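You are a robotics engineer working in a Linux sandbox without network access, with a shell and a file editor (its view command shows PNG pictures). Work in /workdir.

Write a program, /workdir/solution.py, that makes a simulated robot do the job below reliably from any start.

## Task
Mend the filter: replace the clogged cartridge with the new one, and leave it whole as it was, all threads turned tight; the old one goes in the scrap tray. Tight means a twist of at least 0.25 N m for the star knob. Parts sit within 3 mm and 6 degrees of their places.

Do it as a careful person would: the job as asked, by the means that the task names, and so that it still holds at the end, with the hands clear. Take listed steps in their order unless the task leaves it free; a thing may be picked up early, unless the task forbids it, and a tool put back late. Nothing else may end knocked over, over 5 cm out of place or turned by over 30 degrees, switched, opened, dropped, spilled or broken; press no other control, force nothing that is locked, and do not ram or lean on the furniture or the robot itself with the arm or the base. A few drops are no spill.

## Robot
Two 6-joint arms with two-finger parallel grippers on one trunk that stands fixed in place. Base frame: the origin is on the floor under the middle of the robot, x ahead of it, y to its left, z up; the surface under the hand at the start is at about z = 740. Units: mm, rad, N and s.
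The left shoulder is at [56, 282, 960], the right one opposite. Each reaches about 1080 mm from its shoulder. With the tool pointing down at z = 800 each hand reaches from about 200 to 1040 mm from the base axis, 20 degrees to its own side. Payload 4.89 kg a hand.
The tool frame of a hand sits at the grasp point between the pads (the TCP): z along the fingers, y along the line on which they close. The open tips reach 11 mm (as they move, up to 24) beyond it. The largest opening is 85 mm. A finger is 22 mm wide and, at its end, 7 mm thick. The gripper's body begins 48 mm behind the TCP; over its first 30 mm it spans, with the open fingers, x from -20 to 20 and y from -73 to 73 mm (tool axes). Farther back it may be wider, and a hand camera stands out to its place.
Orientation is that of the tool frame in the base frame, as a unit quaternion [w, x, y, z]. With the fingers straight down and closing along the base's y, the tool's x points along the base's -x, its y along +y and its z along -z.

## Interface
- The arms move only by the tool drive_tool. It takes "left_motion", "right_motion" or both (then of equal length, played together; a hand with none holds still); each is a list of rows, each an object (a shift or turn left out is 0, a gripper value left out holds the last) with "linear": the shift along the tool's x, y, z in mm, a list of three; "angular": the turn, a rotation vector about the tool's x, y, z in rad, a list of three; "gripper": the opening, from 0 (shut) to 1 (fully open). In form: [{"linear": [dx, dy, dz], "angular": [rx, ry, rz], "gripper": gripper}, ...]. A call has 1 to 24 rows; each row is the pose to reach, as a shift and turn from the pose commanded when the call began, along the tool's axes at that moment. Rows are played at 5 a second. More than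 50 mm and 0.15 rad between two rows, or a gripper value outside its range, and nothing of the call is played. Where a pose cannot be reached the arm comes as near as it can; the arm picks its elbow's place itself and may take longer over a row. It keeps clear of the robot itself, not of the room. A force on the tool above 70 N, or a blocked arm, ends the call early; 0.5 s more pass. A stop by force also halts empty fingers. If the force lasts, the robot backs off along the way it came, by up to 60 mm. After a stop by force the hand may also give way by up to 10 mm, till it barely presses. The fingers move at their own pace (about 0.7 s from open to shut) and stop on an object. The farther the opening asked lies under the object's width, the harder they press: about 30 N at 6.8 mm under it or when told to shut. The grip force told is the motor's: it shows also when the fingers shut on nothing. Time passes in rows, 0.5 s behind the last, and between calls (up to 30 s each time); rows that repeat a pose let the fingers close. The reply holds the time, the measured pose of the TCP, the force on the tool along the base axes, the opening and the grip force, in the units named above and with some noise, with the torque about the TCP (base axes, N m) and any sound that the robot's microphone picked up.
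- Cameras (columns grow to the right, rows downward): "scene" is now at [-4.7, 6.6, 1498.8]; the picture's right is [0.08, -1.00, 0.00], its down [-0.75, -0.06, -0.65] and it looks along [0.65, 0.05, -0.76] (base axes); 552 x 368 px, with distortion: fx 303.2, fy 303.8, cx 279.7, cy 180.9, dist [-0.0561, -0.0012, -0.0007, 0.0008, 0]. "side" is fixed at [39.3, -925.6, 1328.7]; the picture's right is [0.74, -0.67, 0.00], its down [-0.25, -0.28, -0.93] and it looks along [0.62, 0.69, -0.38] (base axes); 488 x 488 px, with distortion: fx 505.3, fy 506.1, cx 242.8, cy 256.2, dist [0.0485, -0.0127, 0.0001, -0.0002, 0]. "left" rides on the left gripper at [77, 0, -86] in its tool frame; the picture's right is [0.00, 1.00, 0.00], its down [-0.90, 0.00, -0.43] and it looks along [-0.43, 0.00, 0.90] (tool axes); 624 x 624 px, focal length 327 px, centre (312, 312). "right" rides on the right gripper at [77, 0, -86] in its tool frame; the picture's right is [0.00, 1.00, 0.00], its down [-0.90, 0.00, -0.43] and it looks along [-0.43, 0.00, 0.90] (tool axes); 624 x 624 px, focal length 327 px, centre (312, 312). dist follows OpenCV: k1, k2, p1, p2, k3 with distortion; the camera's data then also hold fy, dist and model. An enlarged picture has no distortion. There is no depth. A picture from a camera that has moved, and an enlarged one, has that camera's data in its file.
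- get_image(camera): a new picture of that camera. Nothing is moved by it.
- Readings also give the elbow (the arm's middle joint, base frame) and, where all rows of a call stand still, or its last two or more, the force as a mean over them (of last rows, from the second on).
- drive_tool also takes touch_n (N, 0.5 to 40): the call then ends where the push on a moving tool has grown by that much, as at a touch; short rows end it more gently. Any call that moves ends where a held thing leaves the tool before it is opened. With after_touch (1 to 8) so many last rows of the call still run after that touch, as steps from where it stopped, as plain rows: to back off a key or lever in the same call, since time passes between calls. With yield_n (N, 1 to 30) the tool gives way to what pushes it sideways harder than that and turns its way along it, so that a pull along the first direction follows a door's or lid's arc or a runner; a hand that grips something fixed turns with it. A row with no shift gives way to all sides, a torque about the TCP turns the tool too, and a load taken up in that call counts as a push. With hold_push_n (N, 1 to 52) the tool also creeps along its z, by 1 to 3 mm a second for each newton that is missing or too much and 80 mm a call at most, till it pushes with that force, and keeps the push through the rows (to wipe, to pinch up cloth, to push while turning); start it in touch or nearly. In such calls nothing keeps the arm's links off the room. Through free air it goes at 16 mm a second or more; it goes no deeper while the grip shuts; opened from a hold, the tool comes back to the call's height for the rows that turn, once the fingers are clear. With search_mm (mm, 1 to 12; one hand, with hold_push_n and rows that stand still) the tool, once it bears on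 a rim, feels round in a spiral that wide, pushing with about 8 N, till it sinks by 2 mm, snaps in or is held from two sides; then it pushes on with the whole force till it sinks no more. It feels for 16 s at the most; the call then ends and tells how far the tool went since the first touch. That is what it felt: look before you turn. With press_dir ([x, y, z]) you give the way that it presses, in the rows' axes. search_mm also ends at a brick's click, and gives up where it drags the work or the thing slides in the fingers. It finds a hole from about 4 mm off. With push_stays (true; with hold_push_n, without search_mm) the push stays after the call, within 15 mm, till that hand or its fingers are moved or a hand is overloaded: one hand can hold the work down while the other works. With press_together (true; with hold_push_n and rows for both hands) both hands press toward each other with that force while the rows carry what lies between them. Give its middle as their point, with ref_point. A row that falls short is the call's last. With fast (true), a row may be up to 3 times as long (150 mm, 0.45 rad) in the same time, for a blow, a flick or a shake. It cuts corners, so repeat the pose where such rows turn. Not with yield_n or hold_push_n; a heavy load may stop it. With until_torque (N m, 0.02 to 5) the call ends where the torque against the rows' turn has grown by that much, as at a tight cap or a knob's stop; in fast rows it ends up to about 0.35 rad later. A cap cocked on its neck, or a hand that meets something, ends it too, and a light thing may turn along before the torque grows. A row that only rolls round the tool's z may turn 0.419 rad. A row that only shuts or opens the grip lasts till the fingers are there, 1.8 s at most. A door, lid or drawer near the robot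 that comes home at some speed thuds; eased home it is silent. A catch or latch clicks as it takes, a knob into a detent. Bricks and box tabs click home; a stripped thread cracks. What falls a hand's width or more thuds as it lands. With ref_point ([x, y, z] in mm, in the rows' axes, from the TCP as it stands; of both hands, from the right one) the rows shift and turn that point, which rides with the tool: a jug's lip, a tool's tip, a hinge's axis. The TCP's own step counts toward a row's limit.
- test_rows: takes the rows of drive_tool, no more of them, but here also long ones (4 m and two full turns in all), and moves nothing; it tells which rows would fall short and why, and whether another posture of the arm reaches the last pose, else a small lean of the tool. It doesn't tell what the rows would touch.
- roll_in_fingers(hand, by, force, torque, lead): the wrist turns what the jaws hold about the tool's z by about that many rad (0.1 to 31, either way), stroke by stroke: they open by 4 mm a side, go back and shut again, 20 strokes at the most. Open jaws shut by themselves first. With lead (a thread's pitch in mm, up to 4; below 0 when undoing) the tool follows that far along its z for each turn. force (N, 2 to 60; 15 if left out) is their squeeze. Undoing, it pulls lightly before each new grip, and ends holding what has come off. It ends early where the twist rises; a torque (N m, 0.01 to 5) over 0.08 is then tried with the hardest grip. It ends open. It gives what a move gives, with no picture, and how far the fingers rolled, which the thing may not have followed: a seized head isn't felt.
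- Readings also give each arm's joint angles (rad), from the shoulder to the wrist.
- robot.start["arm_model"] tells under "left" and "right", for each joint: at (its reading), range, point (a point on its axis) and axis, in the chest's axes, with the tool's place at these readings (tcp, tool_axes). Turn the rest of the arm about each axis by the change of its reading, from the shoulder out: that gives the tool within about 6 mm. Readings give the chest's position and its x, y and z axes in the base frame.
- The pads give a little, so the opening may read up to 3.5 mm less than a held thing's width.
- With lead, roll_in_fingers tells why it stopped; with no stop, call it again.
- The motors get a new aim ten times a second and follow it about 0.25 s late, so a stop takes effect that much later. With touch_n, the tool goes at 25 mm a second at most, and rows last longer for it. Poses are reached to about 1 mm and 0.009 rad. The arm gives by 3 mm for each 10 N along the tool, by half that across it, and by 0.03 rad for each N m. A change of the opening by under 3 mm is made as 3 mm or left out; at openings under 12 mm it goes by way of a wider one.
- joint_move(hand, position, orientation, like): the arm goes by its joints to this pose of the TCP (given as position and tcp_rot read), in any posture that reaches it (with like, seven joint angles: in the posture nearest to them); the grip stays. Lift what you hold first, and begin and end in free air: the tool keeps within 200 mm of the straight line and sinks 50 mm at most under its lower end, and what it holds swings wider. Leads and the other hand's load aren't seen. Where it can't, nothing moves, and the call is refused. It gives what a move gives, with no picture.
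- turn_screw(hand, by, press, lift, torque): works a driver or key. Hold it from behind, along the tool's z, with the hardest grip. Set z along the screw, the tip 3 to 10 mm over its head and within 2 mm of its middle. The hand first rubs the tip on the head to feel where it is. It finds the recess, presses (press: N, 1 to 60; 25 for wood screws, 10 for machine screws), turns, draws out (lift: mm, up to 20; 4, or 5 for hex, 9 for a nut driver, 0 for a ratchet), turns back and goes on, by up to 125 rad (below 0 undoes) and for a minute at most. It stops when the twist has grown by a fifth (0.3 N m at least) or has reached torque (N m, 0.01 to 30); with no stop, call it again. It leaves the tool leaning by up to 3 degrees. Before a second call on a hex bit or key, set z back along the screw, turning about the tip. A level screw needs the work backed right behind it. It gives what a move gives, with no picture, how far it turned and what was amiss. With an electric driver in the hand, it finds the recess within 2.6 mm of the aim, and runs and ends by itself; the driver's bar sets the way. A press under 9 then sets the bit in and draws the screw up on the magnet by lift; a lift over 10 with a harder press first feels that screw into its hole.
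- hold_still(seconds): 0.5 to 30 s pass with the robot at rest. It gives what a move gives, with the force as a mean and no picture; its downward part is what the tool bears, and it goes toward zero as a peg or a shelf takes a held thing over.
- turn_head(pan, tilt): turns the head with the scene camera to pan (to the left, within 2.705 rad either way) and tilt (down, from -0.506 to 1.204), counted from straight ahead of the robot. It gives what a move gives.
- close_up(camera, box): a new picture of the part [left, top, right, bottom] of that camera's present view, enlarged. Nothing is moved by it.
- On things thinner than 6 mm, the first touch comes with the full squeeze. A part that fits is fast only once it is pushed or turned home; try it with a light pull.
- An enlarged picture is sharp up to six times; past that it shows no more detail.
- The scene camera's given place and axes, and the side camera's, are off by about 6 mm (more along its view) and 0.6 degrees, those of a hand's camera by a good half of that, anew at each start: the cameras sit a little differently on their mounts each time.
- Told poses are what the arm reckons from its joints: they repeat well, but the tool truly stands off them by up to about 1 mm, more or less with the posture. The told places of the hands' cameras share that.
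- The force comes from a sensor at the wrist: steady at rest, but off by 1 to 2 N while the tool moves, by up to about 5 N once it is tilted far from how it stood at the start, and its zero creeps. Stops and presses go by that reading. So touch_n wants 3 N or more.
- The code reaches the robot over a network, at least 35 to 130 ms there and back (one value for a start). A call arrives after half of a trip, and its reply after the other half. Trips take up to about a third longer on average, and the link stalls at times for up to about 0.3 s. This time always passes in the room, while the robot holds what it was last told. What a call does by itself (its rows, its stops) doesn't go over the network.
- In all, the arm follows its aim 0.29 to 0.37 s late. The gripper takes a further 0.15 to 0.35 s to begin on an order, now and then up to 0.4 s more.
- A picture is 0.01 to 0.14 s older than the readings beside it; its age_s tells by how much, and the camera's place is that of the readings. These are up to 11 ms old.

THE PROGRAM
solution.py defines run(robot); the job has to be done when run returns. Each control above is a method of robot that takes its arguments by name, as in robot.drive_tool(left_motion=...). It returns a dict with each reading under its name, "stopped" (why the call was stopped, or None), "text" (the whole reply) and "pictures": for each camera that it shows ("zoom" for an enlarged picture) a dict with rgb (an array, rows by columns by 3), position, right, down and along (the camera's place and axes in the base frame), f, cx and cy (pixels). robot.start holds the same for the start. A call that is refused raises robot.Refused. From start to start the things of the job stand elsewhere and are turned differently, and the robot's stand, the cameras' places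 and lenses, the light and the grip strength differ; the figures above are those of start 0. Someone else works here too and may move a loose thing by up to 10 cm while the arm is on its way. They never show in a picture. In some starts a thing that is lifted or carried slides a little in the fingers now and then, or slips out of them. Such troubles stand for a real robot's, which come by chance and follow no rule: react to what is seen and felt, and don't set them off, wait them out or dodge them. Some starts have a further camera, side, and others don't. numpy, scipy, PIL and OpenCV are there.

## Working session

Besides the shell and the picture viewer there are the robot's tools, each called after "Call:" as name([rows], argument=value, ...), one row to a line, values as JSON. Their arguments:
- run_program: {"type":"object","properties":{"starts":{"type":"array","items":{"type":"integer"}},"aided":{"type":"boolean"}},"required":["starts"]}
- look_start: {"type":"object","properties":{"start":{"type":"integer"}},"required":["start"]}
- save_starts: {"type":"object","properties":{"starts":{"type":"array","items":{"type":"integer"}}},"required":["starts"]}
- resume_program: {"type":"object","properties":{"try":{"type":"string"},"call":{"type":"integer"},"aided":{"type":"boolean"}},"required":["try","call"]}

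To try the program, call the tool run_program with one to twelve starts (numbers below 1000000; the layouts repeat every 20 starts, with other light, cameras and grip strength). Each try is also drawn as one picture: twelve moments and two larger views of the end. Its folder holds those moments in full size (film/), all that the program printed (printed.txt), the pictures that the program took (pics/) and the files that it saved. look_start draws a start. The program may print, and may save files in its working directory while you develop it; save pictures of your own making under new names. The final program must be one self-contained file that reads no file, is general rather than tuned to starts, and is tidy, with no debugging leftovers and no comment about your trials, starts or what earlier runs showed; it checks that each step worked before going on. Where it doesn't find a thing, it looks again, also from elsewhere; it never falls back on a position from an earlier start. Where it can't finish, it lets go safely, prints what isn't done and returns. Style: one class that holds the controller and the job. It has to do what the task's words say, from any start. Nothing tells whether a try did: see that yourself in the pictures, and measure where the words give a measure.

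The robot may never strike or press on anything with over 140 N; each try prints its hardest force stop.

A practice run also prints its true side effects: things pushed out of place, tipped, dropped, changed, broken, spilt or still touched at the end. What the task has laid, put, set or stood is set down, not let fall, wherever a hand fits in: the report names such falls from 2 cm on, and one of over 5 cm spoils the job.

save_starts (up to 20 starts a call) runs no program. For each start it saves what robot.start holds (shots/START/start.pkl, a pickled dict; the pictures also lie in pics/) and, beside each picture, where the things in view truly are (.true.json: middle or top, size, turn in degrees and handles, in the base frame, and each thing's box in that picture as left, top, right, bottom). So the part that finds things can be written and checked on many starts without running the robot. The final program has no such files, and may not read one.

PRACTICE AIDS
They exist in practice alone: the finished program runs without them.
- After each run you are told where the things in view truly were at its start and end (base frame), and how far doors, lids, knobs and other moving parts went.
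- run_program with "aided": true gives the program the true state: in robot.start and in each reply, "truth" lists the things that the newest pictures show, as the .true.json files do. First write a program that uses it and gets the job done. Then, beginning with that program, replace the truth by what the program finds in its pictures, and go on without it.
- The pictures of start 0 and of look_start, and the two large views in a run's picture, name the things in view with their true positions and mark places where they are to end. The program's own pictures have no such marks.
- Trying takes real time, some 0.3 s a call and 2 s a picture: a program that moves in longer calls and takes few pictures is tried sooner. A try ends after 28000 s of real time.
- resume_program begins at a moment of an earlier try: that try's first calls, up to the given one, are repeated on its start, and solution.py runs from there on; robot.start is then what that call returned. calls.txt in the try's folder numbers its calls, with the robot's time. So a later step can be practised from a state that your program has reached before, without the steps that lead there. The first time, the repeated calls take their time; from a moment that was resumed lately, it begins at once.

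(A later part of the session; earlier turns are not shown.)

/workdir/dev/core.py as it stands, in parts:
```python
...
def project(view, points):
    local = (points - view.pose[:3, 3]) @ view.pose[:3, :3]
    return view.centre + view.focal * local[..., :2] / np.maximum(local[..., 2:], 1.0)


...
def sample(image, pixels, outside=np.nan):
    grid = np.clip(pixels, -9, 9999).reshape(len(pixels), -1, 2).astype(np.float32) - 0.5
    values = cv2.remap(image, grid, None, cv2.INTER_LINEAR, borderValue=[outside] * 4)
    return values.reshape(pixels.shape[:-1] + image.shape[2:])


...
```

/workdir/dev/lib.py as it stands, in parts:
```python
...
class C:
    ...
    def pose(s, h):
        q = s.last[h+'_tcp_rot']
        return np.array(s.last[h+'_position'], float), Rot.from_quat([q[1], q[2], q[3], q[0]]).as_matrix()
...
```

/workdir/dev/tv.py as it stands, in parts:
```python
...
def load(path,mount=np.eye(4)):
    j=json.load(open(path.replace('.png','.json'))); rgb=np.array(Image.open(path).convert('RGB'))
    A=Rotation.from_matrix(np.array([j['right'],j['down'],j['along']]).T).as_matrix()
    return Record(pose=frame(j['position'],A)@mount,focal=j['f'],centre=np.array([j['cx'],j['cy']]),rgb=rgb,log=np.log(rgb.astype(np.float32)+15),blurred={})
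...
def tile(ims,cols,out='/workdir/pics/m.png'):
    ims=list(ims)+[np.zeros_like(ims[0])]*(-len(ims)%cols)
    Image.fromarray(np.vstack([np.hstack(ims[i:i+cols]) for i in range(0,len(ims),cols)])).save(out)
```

View /workdir/pics/m.png

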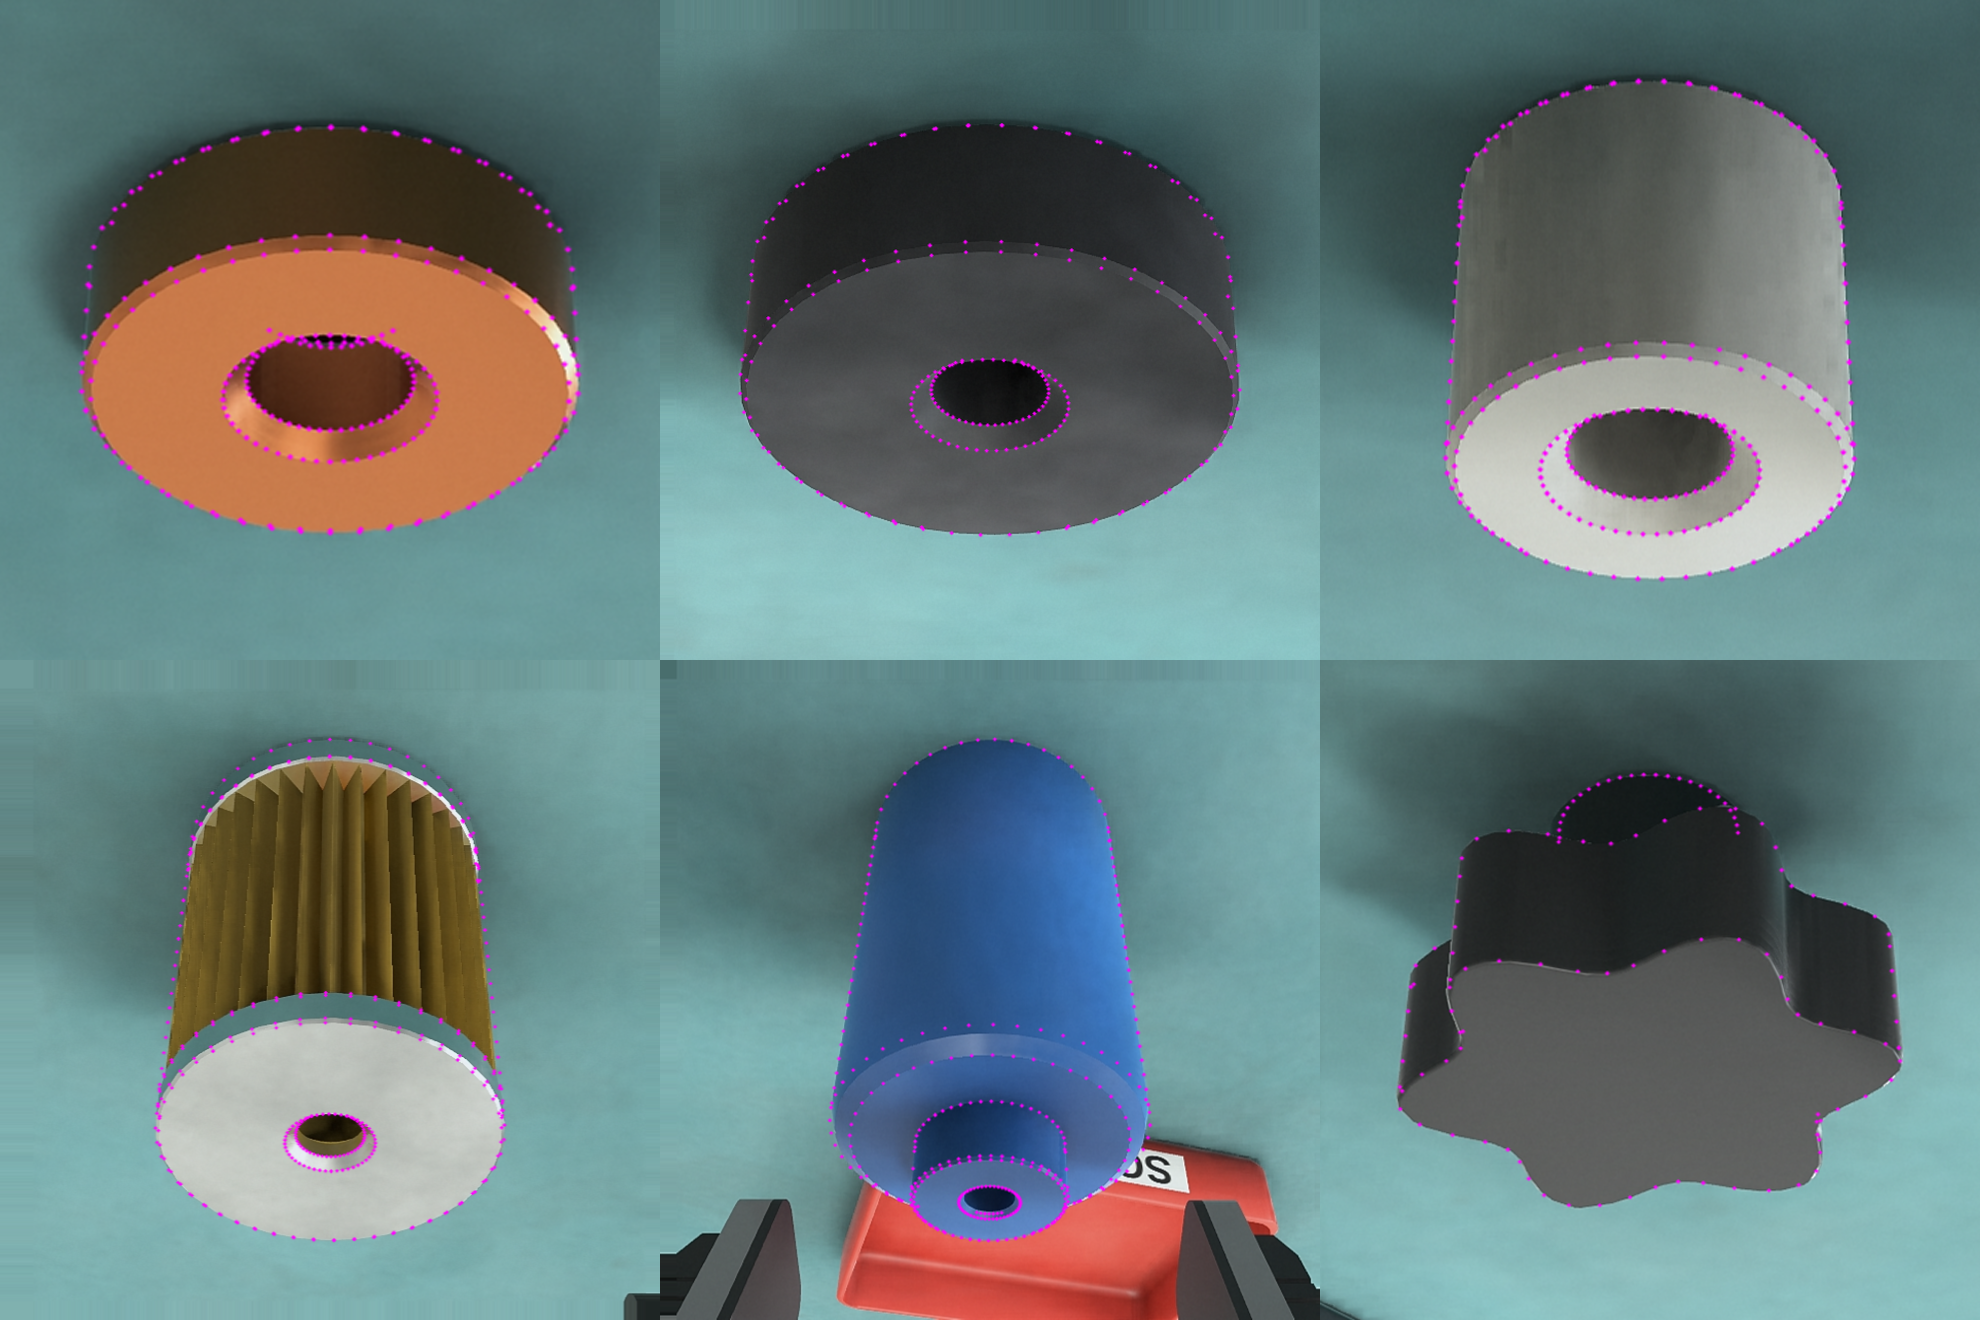

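```bash
cd /workdir/dev && cat > t4.py <<'E'
from tv import *
import glob
import matplotlib
E
python3 t4.py 2>&1 | tail -1
cat > t4.py <<'E'
from tv import *
import glob
rows={}
pts=dict(knob=(560,-50,766),collar=(559,52+9,748),magnet=(460,-50+12,752),sleeve=(460,51+8,759),bowl=(560,160,800),cap=(509,-194+12,798),tray=(720,270,744),plate=(690,-50-52,746),leaf=(800,-330,800))
ims=[]
for d in sorted(glob.glob('/workdir/runs/01[34]_*')):
    fs=[f for f in sorted(glob.glob(d+'/pics/*_right.png'))[1:] if load(f).pose[2,3]>1100]
    fs=[f for f in fs if abs(load(f).pose[1,3]+50)>40]
    if not fs: continue
    v=load(fs[0]); L=np.log(cv2.GaussianBlur(v.rgb.astype(np.float32),(0,0),0.8)+6)
    F=np.dstack([L[...,0]-L[...,1],L[...,2]-L[...,1],L.mean(2)])
    teal=(F[...,0]<-0.12)&(F[...,1]-F[...,0]>0.05)&(F[...,2]>3.5); m=np.median(F[teal],0)
    rows.setdefault('mat',[]).append(m)
    G=F-m; top=G[:330].reshape(-1,3)[teal[:330].ravel()]
    rows.setdefault('mat1',[]).append(np.percentile(top,1,axis=0)); rows.setdefault('mat99',[]).append(np.percentile(top,99,axis=0))
    for n,p in pts.items():
        rows.setdefault(n,[]).append(sample(G,project(v,np.array([p],float)))[0])
    ims.append(cv2.resize(v.rgb,(312,312),interpolation=cv2.INTER_AREA))
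for n,r in rows.items(): print(n,np.nanpercentile(r,[0,15,50,85,100],axis=0).T.round(2).tolist())
tile(ims,6)
E
python3 t4.py
```

```text
ModuleNotFoundError: No module named 'matplotlib'
mat [[-0.36, -0.33, -0.3, -0.26, -0.24], [-0.06, -0.04, -0.01, 0.04, 0.07], [4.51, 4.66, 4.85, 5.0, 5.04]]
mat1 [[-0.13, -0.07, -0.06, -0.06, -0.05], [-0.02, -0.02, -0.01, -0.01, -0.01], [-0.71, -0.69, -0.64, -0.59, -0.56]]
mat99 [[0.06, 0.07, 0.08, 0.09, 0.1], [0.03, 0.05, 0.25, 0.34, 0.36], [0.09, 0.12, 0.14, 0.16, 0.19]]
knob [[0.29, 0.3, 0.3, 0.31, 0.34], [-0.03, -0.02, -0.01, 0.0, 0.01], [-0.68, -0.67, -0.63, -0.59, -0.56]]
collar [[-0.04, 0.08, 0.7, 0.82, 0.84], [-0.52, -0.45, -0.3, -0.02, 0.0], [-0.94, -0.33, -0.18, -0.11, -0.08]]
magnet [[0.08, 0.28, 0.29, 0.3, 0.3], [0.0, 0.01, 0.01, 0.02, 0.03], [-0.83, -0.39, -0.33, -0.28, -0.13]]
sleeve [[-0.0, 0.08, 0.3, 0.32, 0.33], [-0.11, -0.06, -0.03, -0.0, 0.0], [-0.68, 0.03, 0.38, 0.61, 0.68]]
bowl [[nan, nan, nan, nan, nan], [nan, nan, nan, nan, nan], [nan, nan, nan, nan, nan]]
cap [[0.29, 0.29, 0.29, 0.3, 0.31], [-0.04, -0.03, -0.03, -0.02, -0.02], [0.28, 0.32, 0.34, 0.39, 0.42]]
tray [[nan, nan, nan, nan, nan], [nan, nan, nan, nan, nan], [nan, nan, nan, nan, nan]]
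plate [[0.32, 0.43, 0.71, 1.19, 1.45], [-0.13, -0.09, -0.02, 0.0, 0.03], [-1.22, -1.2, -0.98, -0.85, -0.73]]
leaf [[0.29, 0.31, 0.31, 0.32, 0.33], [-0.07, -0.07, -0.06, -0.05, -0.05], [0.44, 0.45, 0.49, 0.53, 0.54]]
numpy/lib/_nanfunctions_impl.py:1617: RuntimeWarning: All-NaN slice encountered
  return fnb._ureduce(a,
```

View /workdir/pics/m.png

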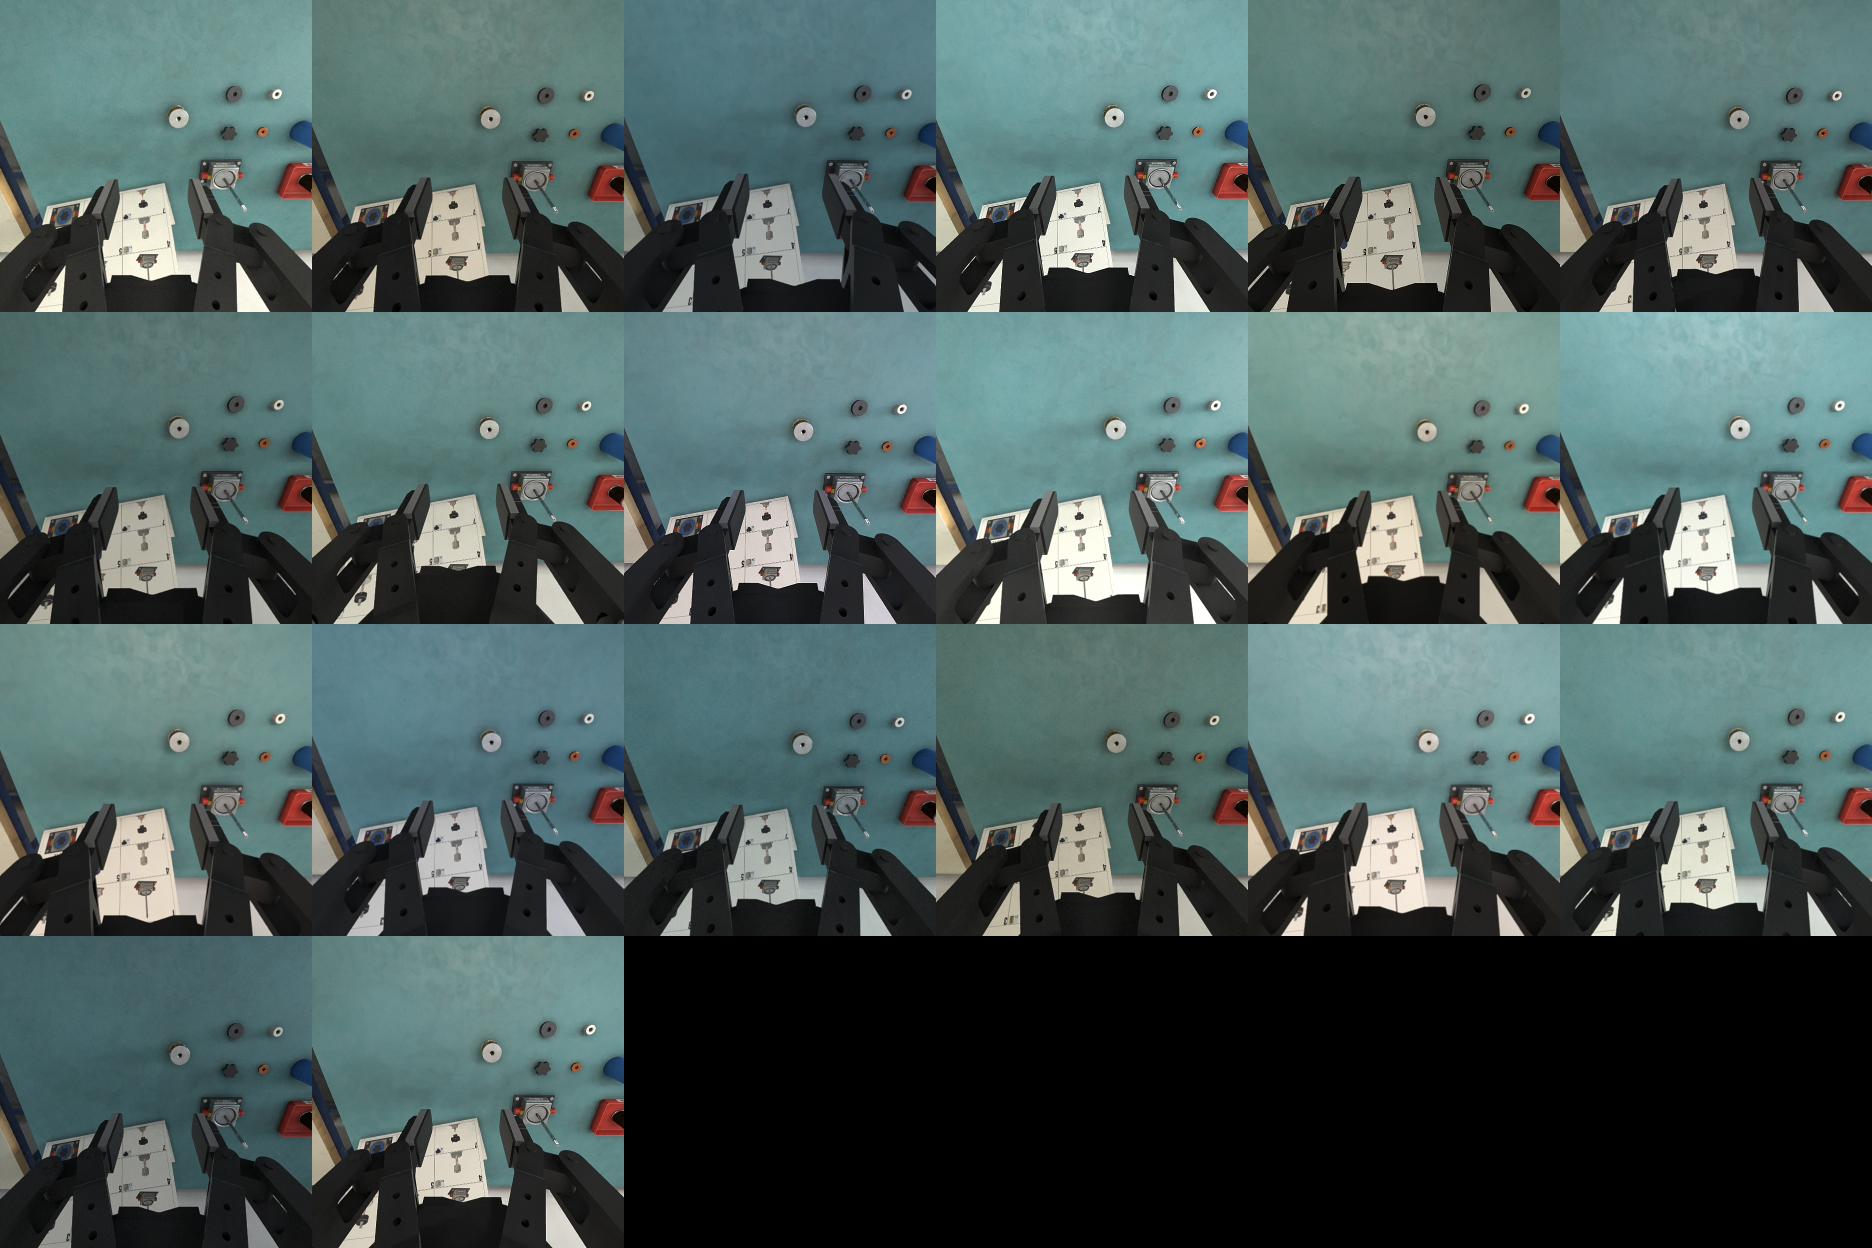

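```bash
cd /workdir/dev && cat >> core.py <<'E'


# Colour ranges relative to the bench mat, in log(red/green), log(blue/green) and log brightness.
COLOURS = {
    'mat': ((-0.30, -0.10, -1.3), (0.15, 0.12, 0.5)),
    'light': ((0.17, -0.20, -0.35), (0.45, 0.15, 2.0)),
    'dark': ((0.12, -0.30, -4.0), (0.50, 0.20, -0.05)),
    'blue': ((-1.20, 0.20, -2.0), (0.15, 1.00, 1.0)),
    'red': ((0.90, -0.22, -2.0), (3.00, 0.20, 1.0)),
    'copper': ((0.45, -0.80, -2.5), (1.20, -0.18, 1.0)),
    'yellow': ((0.30, -2.00, -2.5), (0.85, -0.30, 1.0)),
}


def tones(rgb):
    red, green, blue = cv2.split(np.log(cv2.GaussianBlur(rgb.astype(np.float32), (0, 0), 1.0) + 6))
    return cv2.merge([red - green, blue - green, (red + green + blue) / 3])


def mat_tone(rgb):
    tone = tones(rgb).reshape(-1, 3)
    return np.median(tone[(tone[:, 0] < -0.12) & (tone[:, 1] - tone[:, 0] > 0.05) & (tone[:, 2] > 3.5)], 0)


def coloured(view, names):
    return np.max([cv2.inRange(view.tone, *COLOURS[name]) for name in names], 0).astype(np.float32) / 255
E
cat > t5.py <<'E'
from tv import *
import glob
PAL=dict(mat=(0,90,90),dark=(90,0,120),light=(255,255,255),blue=(0,0,255),red=(255,0,0),copper=(255,140,0),yellow=(255,255,0))
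def cls(v):
    o=np.zeros_like(v.rgb)+np.uint8([0,255,0])
    for n,c in PAL.items(): o[coloured(v,[n])>0]=c
    o[(coloured(v,['dark'])>0)&(coloured(v,['light'])>0)]=(170,170,220)
    o[(coloured(v,['copper'])>0)&(coloured(v,['yellow'])>0)]=(200,200,90)
    return o
if __name__=='__main__':
  ims=[]
  for d,fs in [('014_start280',['022_right','092_left','112_right','122_right','198_right']),('013_start140',None),('015_start0',['123_zoom','127_zoom','136_zoom','144_zoom','151_zoom'])]:
    d='/workdir/runs/'+d+'/pics/'
    fs=fs or [f.split('/')[-1][:-4] for f in sorted(glob.glob(d+'*.png'))[4:]][1::4][:5]
    row=[]
    for f in fs:
        v=load(d+f+'.png'); v.tone=tones(v.rgb)-mat_tone(load(d+('000_left' if 'left' in f else '000_right')+'.png').rgb)
        row.append(cv2.resize(cls(v),(380,380),interpolation=cv2.INTER_AREA))
    ims+=row
  for k in (2,4,12,13,18):
    v=load(f'/workdir/shots/{k}/pics/000_right.png'); v.tone=tones(v.rgb)-mat_tone(v.rgb); ims.append(cv2.resize(cls(v),(380,380),interpolation=cv2.INTER_AREA))
  for k in (2,4,12,13,18):
    v=load(f'/workdir/shots/{k}/pics/000_scene.png'); v.tone=tones(v.rgb)-mat_tone(v.rgb); ims.append(cv2.resize(cls(v)[:,92:460],(380,380),interpolation=cv2.INTER_AREA))
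  tile(ims,5)
E
python3 t5.py
```

```text
Traceback (most recent call last):
  File "/workdir/dev/t5.py", line 17, in <module>
    v=load(d+f+'.png'); v.tone=tones(v.rgb)-mat_tone(load(d+('000_left' if 'left' in f else '000_right')+'.png').rgb)
                                                     ~~~~^^^^^^^^^^^^^^^^^^^^^^^^^^^^^^^^^^^^^^^^^^^^^^^^^^^^^^^
  File "/workdir/dev/tv.py", line 6, in load
    j=json.load(open(path.replace('.png','.json'))); rgb=np.array(Image.open(path).convert('RGB'))
                ~~~~^^^^^^^^^^^^^^^^^^^^^^^^^^^^^^
FileNotFoundError: [Errno 2] No such file or directory: '/workdir/runs/015_start0/pics/000_right.json'
```

View /workdir/pics/m.png

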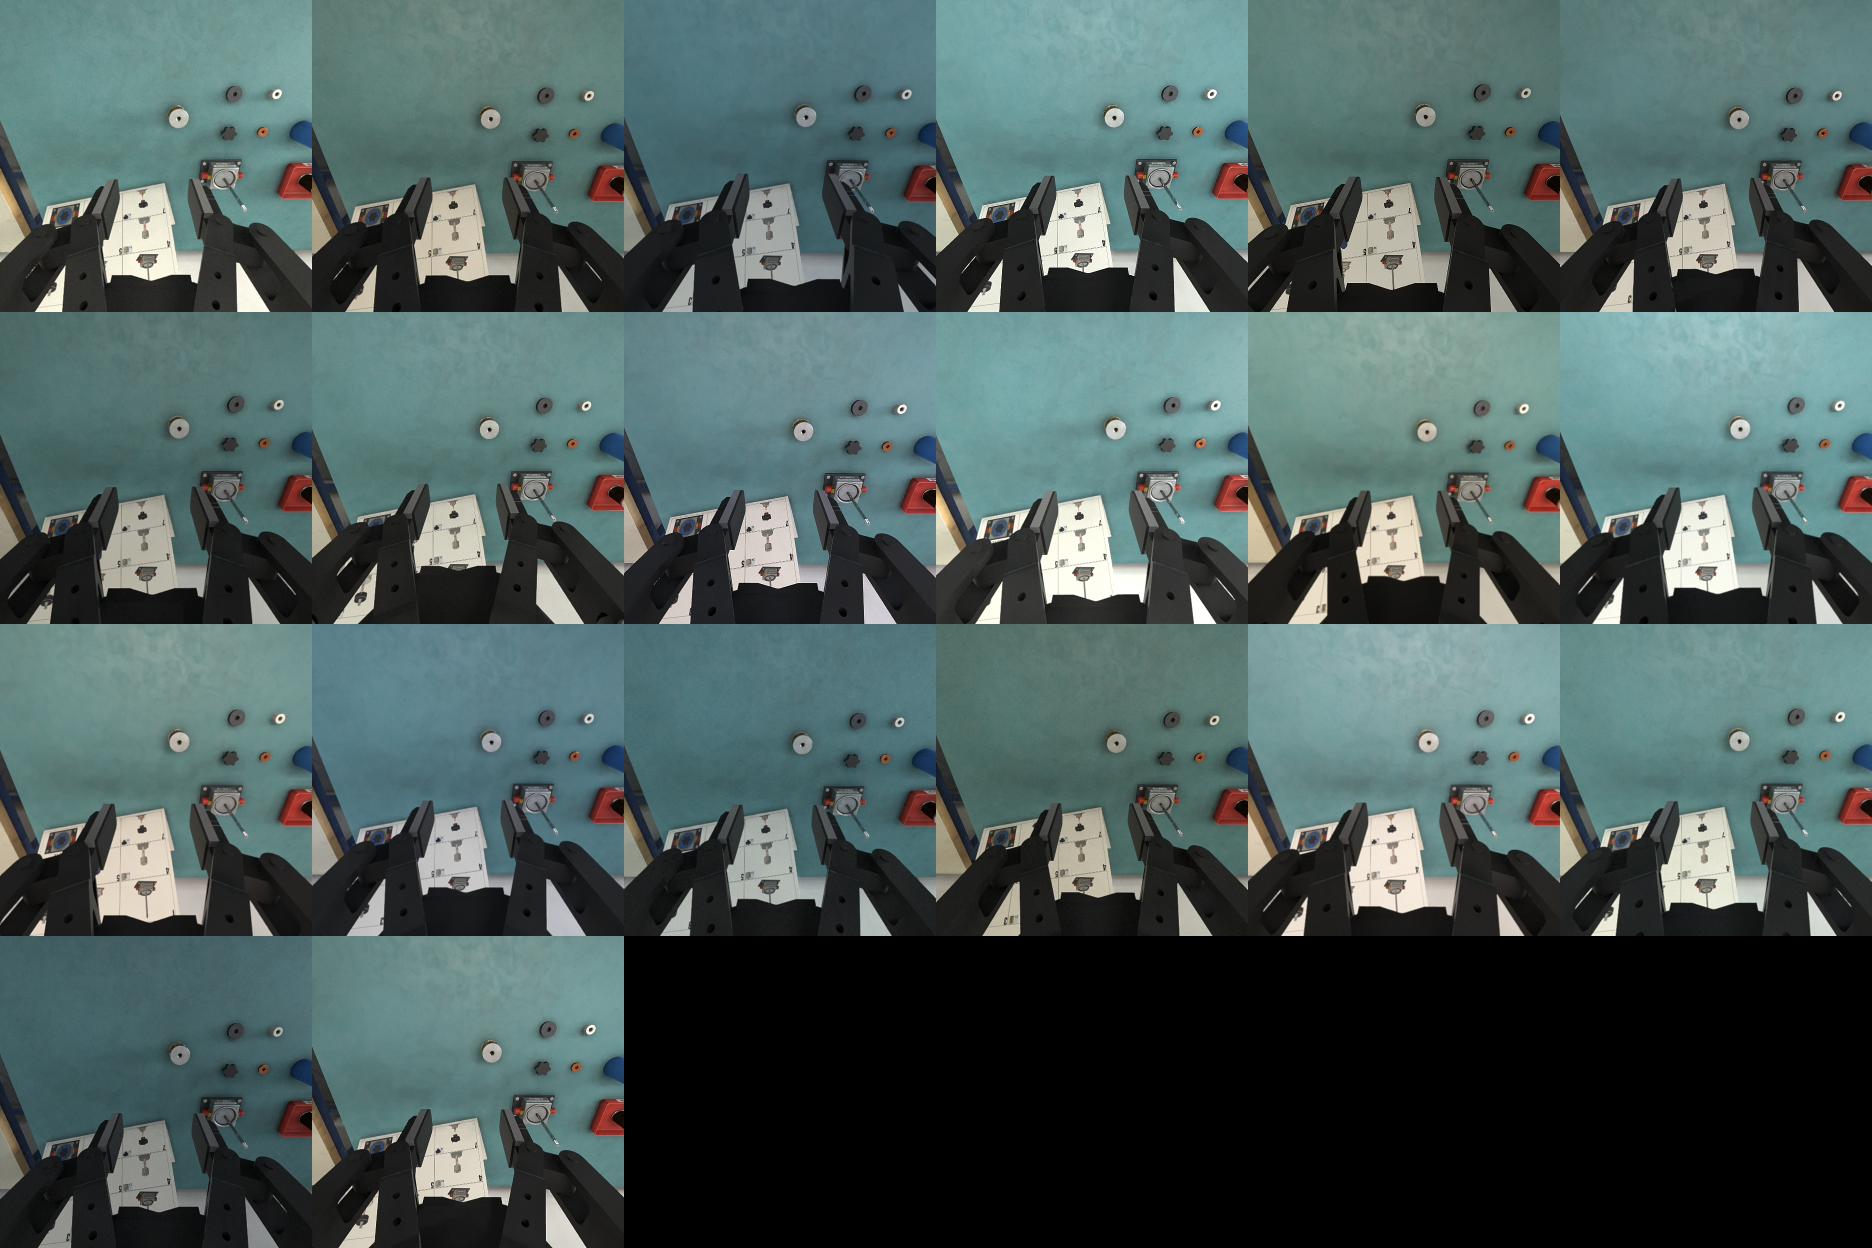

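```bash
cd /workdir/dev && sed -i "s#mat_tone(load(d+('000_left'#mat_tone(load(d.replace('runs/015_start0','shots/0')+('000_left'#" t5.py && python3 t5.py
```

```text
(no output)
```

View /workdir/pics/m.png

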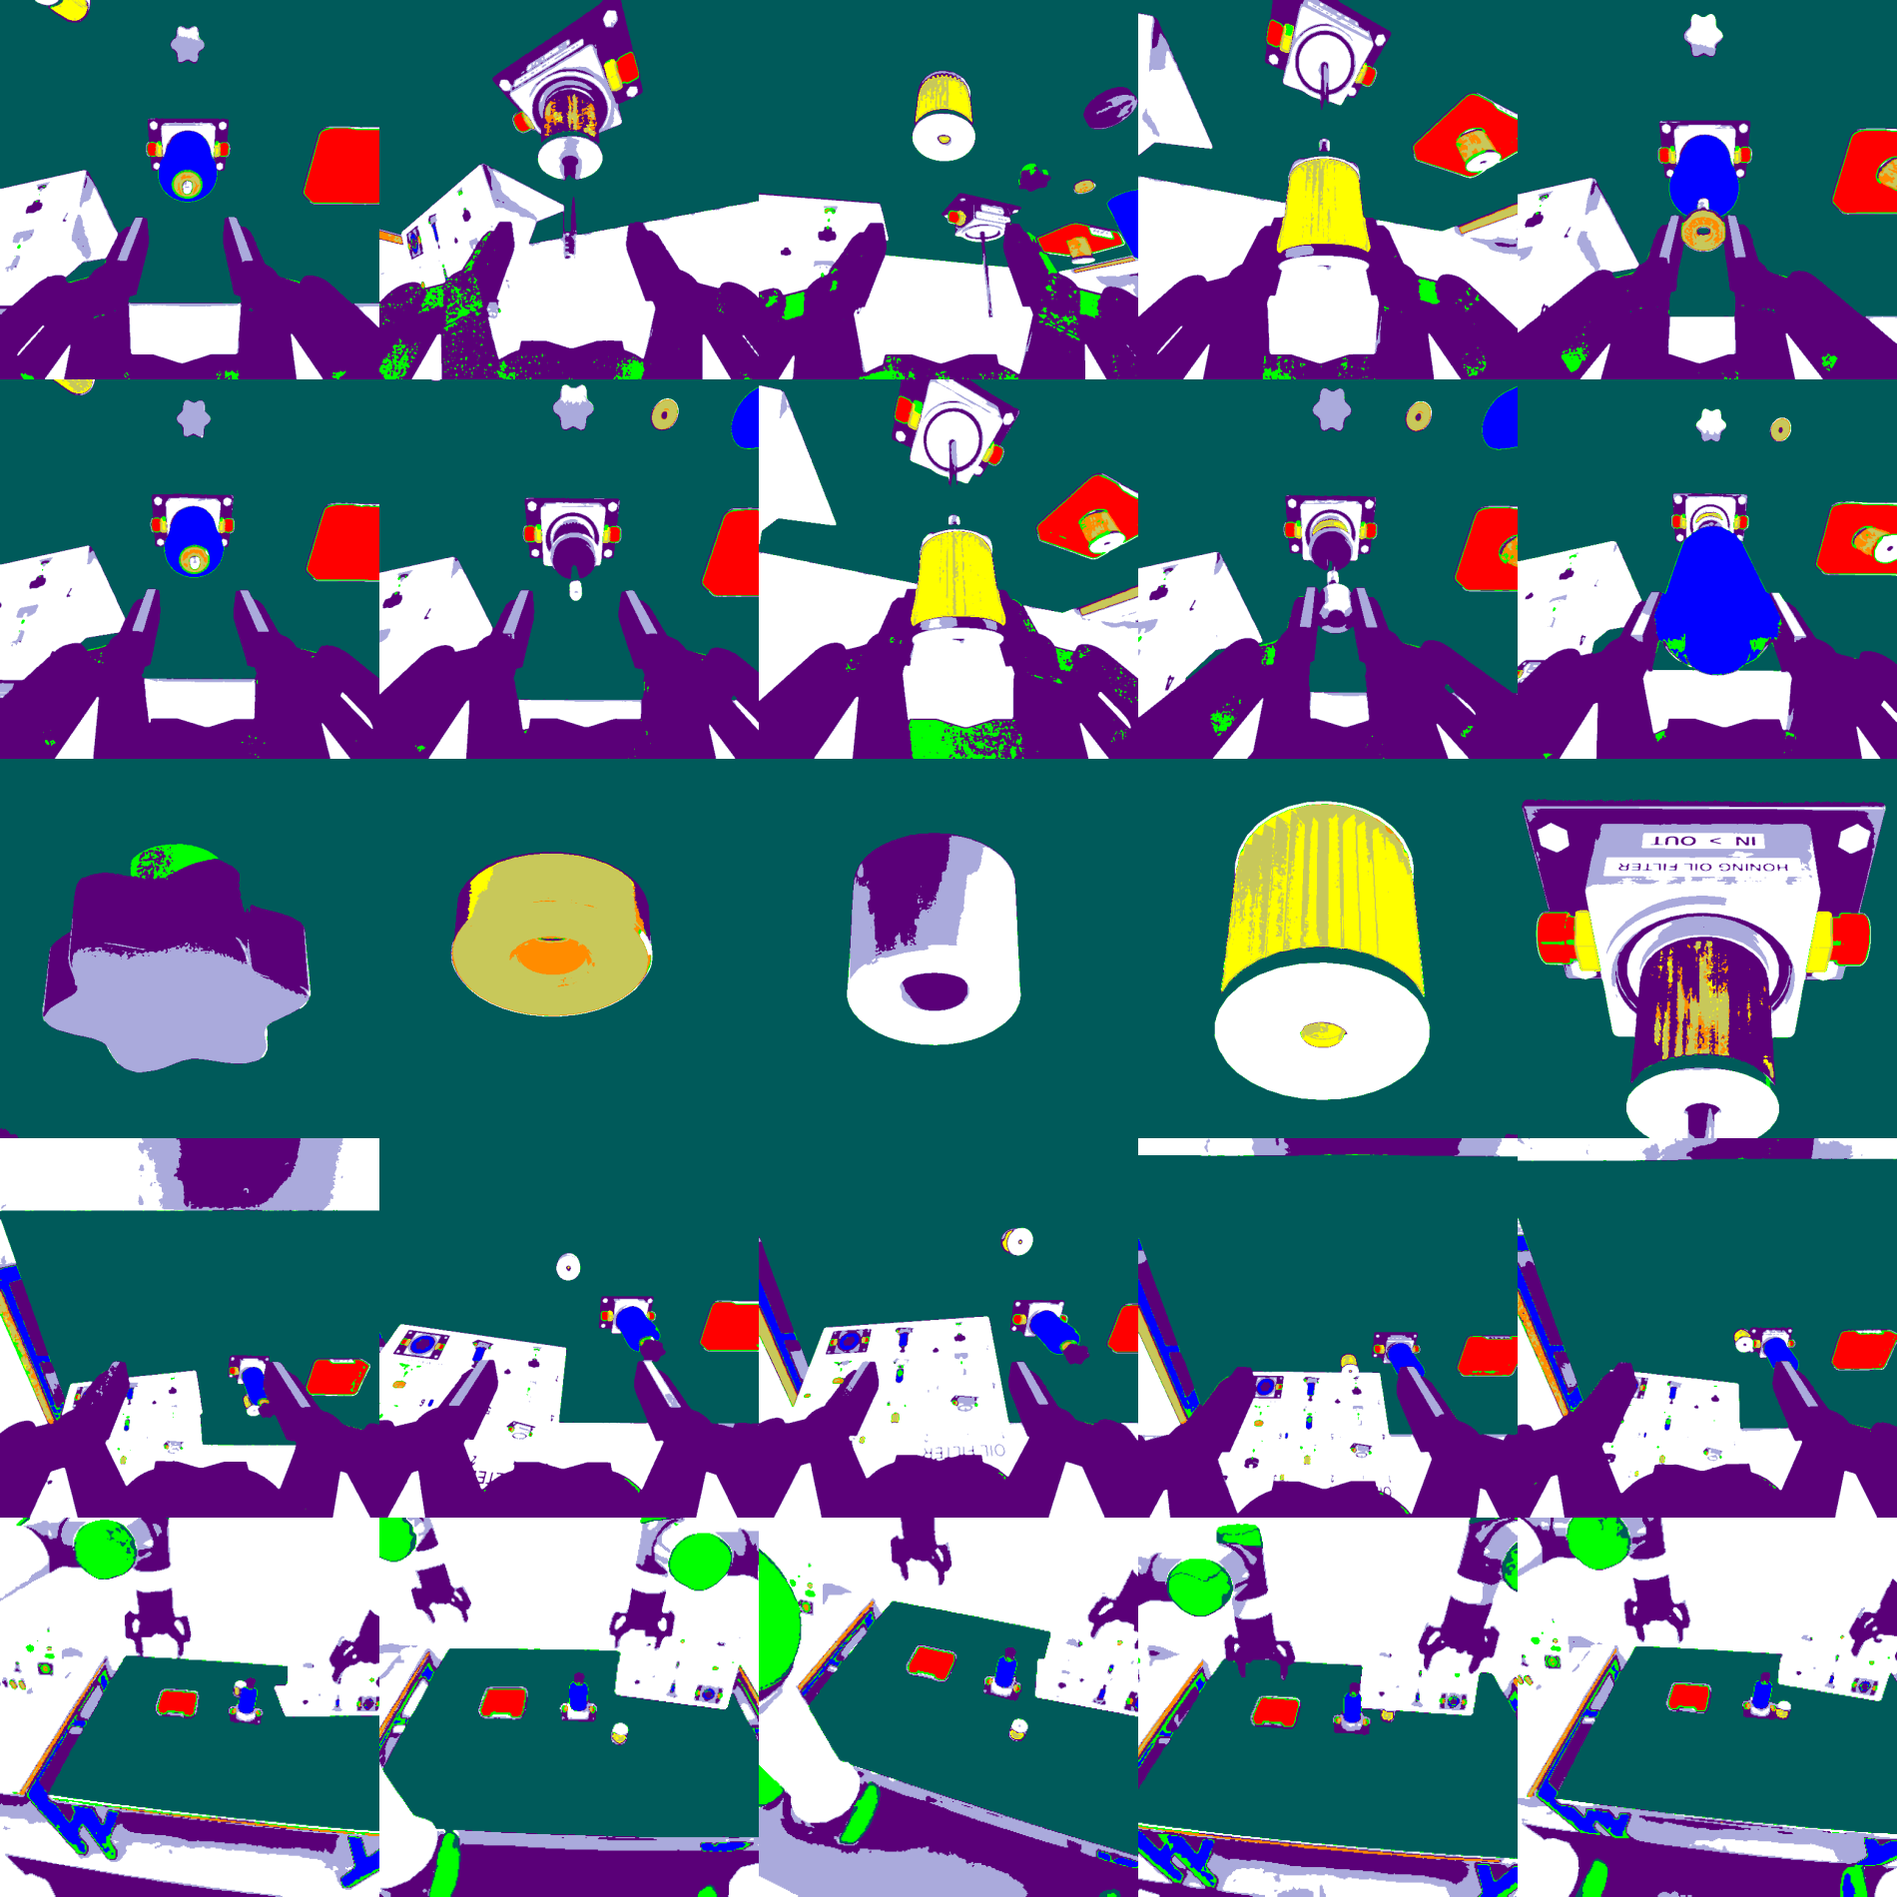

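```bash
cd /workdir && sed -n '/^    def tr/,$p' runs/014_start280/solution.py | tail -n +4; grep -n "roll_in" runs/014_start280/calls.txt | cut -c1-260; tail -25 runs/014_start280/log.txt | cut -c1-300; cat runs/014_start280/printed.txt | tail -5 | cut -c1-600
```

```text
class J(C):
    held=None; y0=0
    def T(s,name): return [t for n,t in s.truth.items() if name in n][0]
    def call(s,name,**k):
        old={n:t.get('centre') for n,t in s.truth.items()}
        rep=C.call(s,name,**k)
        extra=rep['text'].split('head pan')[1][24:].replace('\n',';') if 'head pan' in rep['text'] else ''
        if s.held and 't' in rep and s.last[s.held[0]+'_grasp_force']>1:
            h,n,ref=s.held; t=s.T(n); p,R=s.pose(h); o=np.array(t['centre'])-p
            if np.linalg.norm(o-ref)>1.8 or t['tilt']>2 or abs(t['yaw']-s.y0)>4 or 'sound' in extra:
                print('  INHAND',n,s.last['t'],name,'p',p,'d',o-ref,'tilt',t['tilt'],'yaw',t['yaw']-s.y0,'w',s.last[h+'_gripper_width'],s.last[h+'_grasp_force'],extra[:150],rep['stopped'])
        for n,t in s.truth.items():
            if old.get(n) and not (s.held and s.held[1] in n) and np.linalg.norm(np.subtract(old[n],t['centre']))>4 and name!='roll_in_fingers':
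                print('  MOVED',s.last['t'],name,n,old[n],t['centre'],t['tilt'],extra[:100])
        return rep
    def look(s,h): s.call('get_image',camera=h)
    def pick(s,h,n,dz,op,R,hi=None):
        for i in range(3):
            t=s.T(n); x,y,_=t['centre']; z=t['foot_top_z'][0]+dz
            s.go(h,[x,y,max(s.pose(h)[0][2],960)],R,grip=op/85); s.go(h,[x,y,max(z+70,880)],R); s.look(h)
            t=s.T(n)
            if np.hypot(t['centre'][0]-x,t['centre'][1]-y)>3: continue
            if t['tilt']>10: raise RuntimeError('tilted '+n)
            for zz in [z+90,z+70,z+50,z+35,z+20,z]:
                if zz<s.pose(h)[0][2]:
                    s.go(h,[x,y,zz],R,step=15); t=s.T(n)
                    if np.hypot(t['centre'][0]-x,t['centre'][1]-y)>3: print('   at height',zz-z,'over grasp; tcp-centre',zz-t['centre'][2]); break
            else: break
            s.call('hold_still',seconds=2)
        s.grip(h,0); print('pick',n,s.last['t'],s.last[h+'_gripper_width'],s.last[h+'_grasp_force'])
        s.held=(h,n,np.array(s.T(n)['centre'])-s.pose(h)[0]); s.dz=dz; s.y0=s.T(n)['yaw']
        s.go(h,[x,y,925+dz],R,step=25)
    def check(s,h):
        if s.last[h+'_gripper_width']<10:
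            s.call('hold_still',seconds=3); s.call('get_image',camera='scene'); s.look(h); print('LOST',s.held[1],s.T(s.held[1])); raise RuntimeError('lost')
    def put(s,h,x,y,zf,op,R,rod=False):
        n=s.held[1]
        s.check(h); s.go(h,[x,y,s.pose(h)[0][2]],R); s.check(h)
        if rod:
            s.look(h); t=s.T(n); p=s.pose(h)[0]; x+=p[0]-t['centre'][0]; y+=p[1]-t['centre'][1]; s.go(h,[x,y,p[2]],R)
        s.go(h,[x,y,zf+s.dz+8],R,step=5 if rod else 30,**({'touch_n':15} if rod else {})); s.check(h)
        s.move(h,[x,y,zf+s.dz-8],R,step=2,touch_n=8 if rod else 4)
        print('put',n,s.last['t'],s.T(n)['centre'],s.T(n)['tilt'])
        if n=='knob' and rod: s.held=None; return
        s.grip(h,op); s.held=None; s.go(h,[x,y,980],R)
def run(robot):
    import sys,traceback
    sys.stdout=open('log.txt','w')
    try: run2(robot)
    except Exception as e: print(traceback.format_exc()[-300:]); sys.stderr.write(repr(e))
    sys.stdout.close(); sys.stdout=sys.__stdout__
def run2(robot):
    c = J(robot); h='right'; R=ori()
    c.go('left',[420,620,1150],ori(0.4))
    fx,fy,_=c.T('bowl')['centre']
    c.go(h,[fx,fy,960],R,grip=.7); c.look(h); c.go(h,[fx,fy,928],R,step=15)
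    for i in range(6):
        rep = c.call('roll_in_fingers', hand=h, by=-31, force=20, lead=-1.25)
        print(rep['text'].split('head pan')[1][24:].replace('\n',';'), c.dt)
        if rep[h+'_grasp_force']>3: break
    c.held=(h,'knob',np.array(c.T('knob')['centre'])-c.pose(h)[0]); c.dz=c.pose(h)[0][2]-c.T('knob')['foot_top_z'][0]
    c.y0=c.T('knob')['yaw']; c.rel(h,[0,0,30],step=10); hh=c.held; c.held=None; c.unwind(h); c.held=hh; c.y0=c.T('knob')['yaw']
    c.put(h,560,-50,740,60,R)
    c.pick(h,'collar',24,45,R); c.put(h,560,50,740,45,R)
    c.pick(h,'bowl',88,85,R); c.put(h,560,160,740,85,R)
    c.go(h,[fx,fy,980],R); c.look(h)
    c.pick(h,'sleeve',25,40,R); c.put(h,460,50,740,40,R)
    c.pick(h,'magnet',25,52,R); c.put(h,460,-50,740,55,R)
    c.go('right',[420,-50,1150],ori()); c.go('right',[420,-620,1150],ori(-.4)); c.go('left',[550,250,1100],ori())
    Rl=ori(-0.5,0.55)
    c.pick('left','clogged',51,70,Rl); c.put('left',fx+30,fy+280,744,70,Rl)
    c.go('left',[420,620,1150],ori(0.4)); c.go('right',[500,-250,1100],ori())
    Rr=ori(0.4,0.55); c.look(h)
    c.pick(h,'new',51,70,Rr); c.put(h,fx,fy,784,70,Rr,True)
    c.pick(h,'magnet',25,52,R); c.put(h,fx,fy,842,52,R,True)
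    c.pick(h,'sleeve',25,40,R); c.put(h,fx,fy,854,40,R,True)
    c.pick(h,'bowl',88,85,R); c.put(h,fx,fy,784,85,R,True)
    c.pick(h,'collar',24,45,R); c.put(h,fx,fy,890,45,R,True)
    c.pick(h,'knob',30,60,R); c.put(h,fx,fy,907,60,R,True)
    n=6; c.call('drive_tool',right_motion=[{'angular':[0,0,0.4*(i+1)]} for i in range(n)],hold_push_n=4)
    for i in range(6):
        rep=c.call('roll_in_fingers',hand=h,by=31,force=20,lead=1.25,torque=0.5)
        print(rep['text'].split('head pan')[1][24:].replace('\n',';'), c.dt)
        if rep['stopped']: break
    c.rel(h,[0,0,80]); c.tr('knob')
5:5 80.1 s roll_in_fingers
6:6 148.0 s roll_in_fingers
7:7 212.0 s roll_in_fingers
203:203 578.3 s roll_in_fingers
204:204 646.1 s roll_in_fingers
205:205 683.6 s roll_in_fingers
put collar 242.3 [560.0, 51.0, 744.0] 0
pick bowl 256.4 60.0 37.6
put bowl 266.3 [561.0, 160.0, 793.0] 0
pick sleeve 281.3 22.0 38.1
put sleeve 288.8 [461.0, 51.0, 750.0] 0
pick magnet 302.4 38.0 37.2
put magnet 309.9 [460.0, -50.0, 746.0] 0
pick clogged 333.7 46.0 37.5
put clogged 342.1 [720.0, 230.0, 773.0] 0
pick new 364.1 45.6 37.4
put new 378.9 [690.0, -50.0, 813.0] 0
pick magnet 394.3 38.0 37.6
put magnet 406.0 [689.0, -50.0, 848.0] 0
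pick sleeve 421.1 22.0 37.5
put sleeve 432.6 [690.0, -50.0, 864.0] 1
pick bowl 445.9 60.0 37.7
put bowl 461.0 [690.0, -50.0, 837.0] 0
pick collar 476.4 26.0 37.9
put collar 486.1 [690.0, -50.0, 894.0] 0
pick knob 501.1 40.4 37.6
put knob 509.9 [690.0, -50.0, 918.0] 0
ngers rolled: 15.533;strokes: 6 16.46619462966919
ngers rolled: 15.708;strokes: 6 18.689981698989868
ngers rolled: 4.381;strokes: 4;stopped: the twist at the wrist rose to the torque asked for 12.755351543426514
    {'name': 'star knob', 'centre': [690.0, -50.0, 911.0], 'size': [40.0, 38.0, 26.0], 'yaw': -128.0, 'tilt': 0, 'foot_top_z': [898.0, 924.0]}
```

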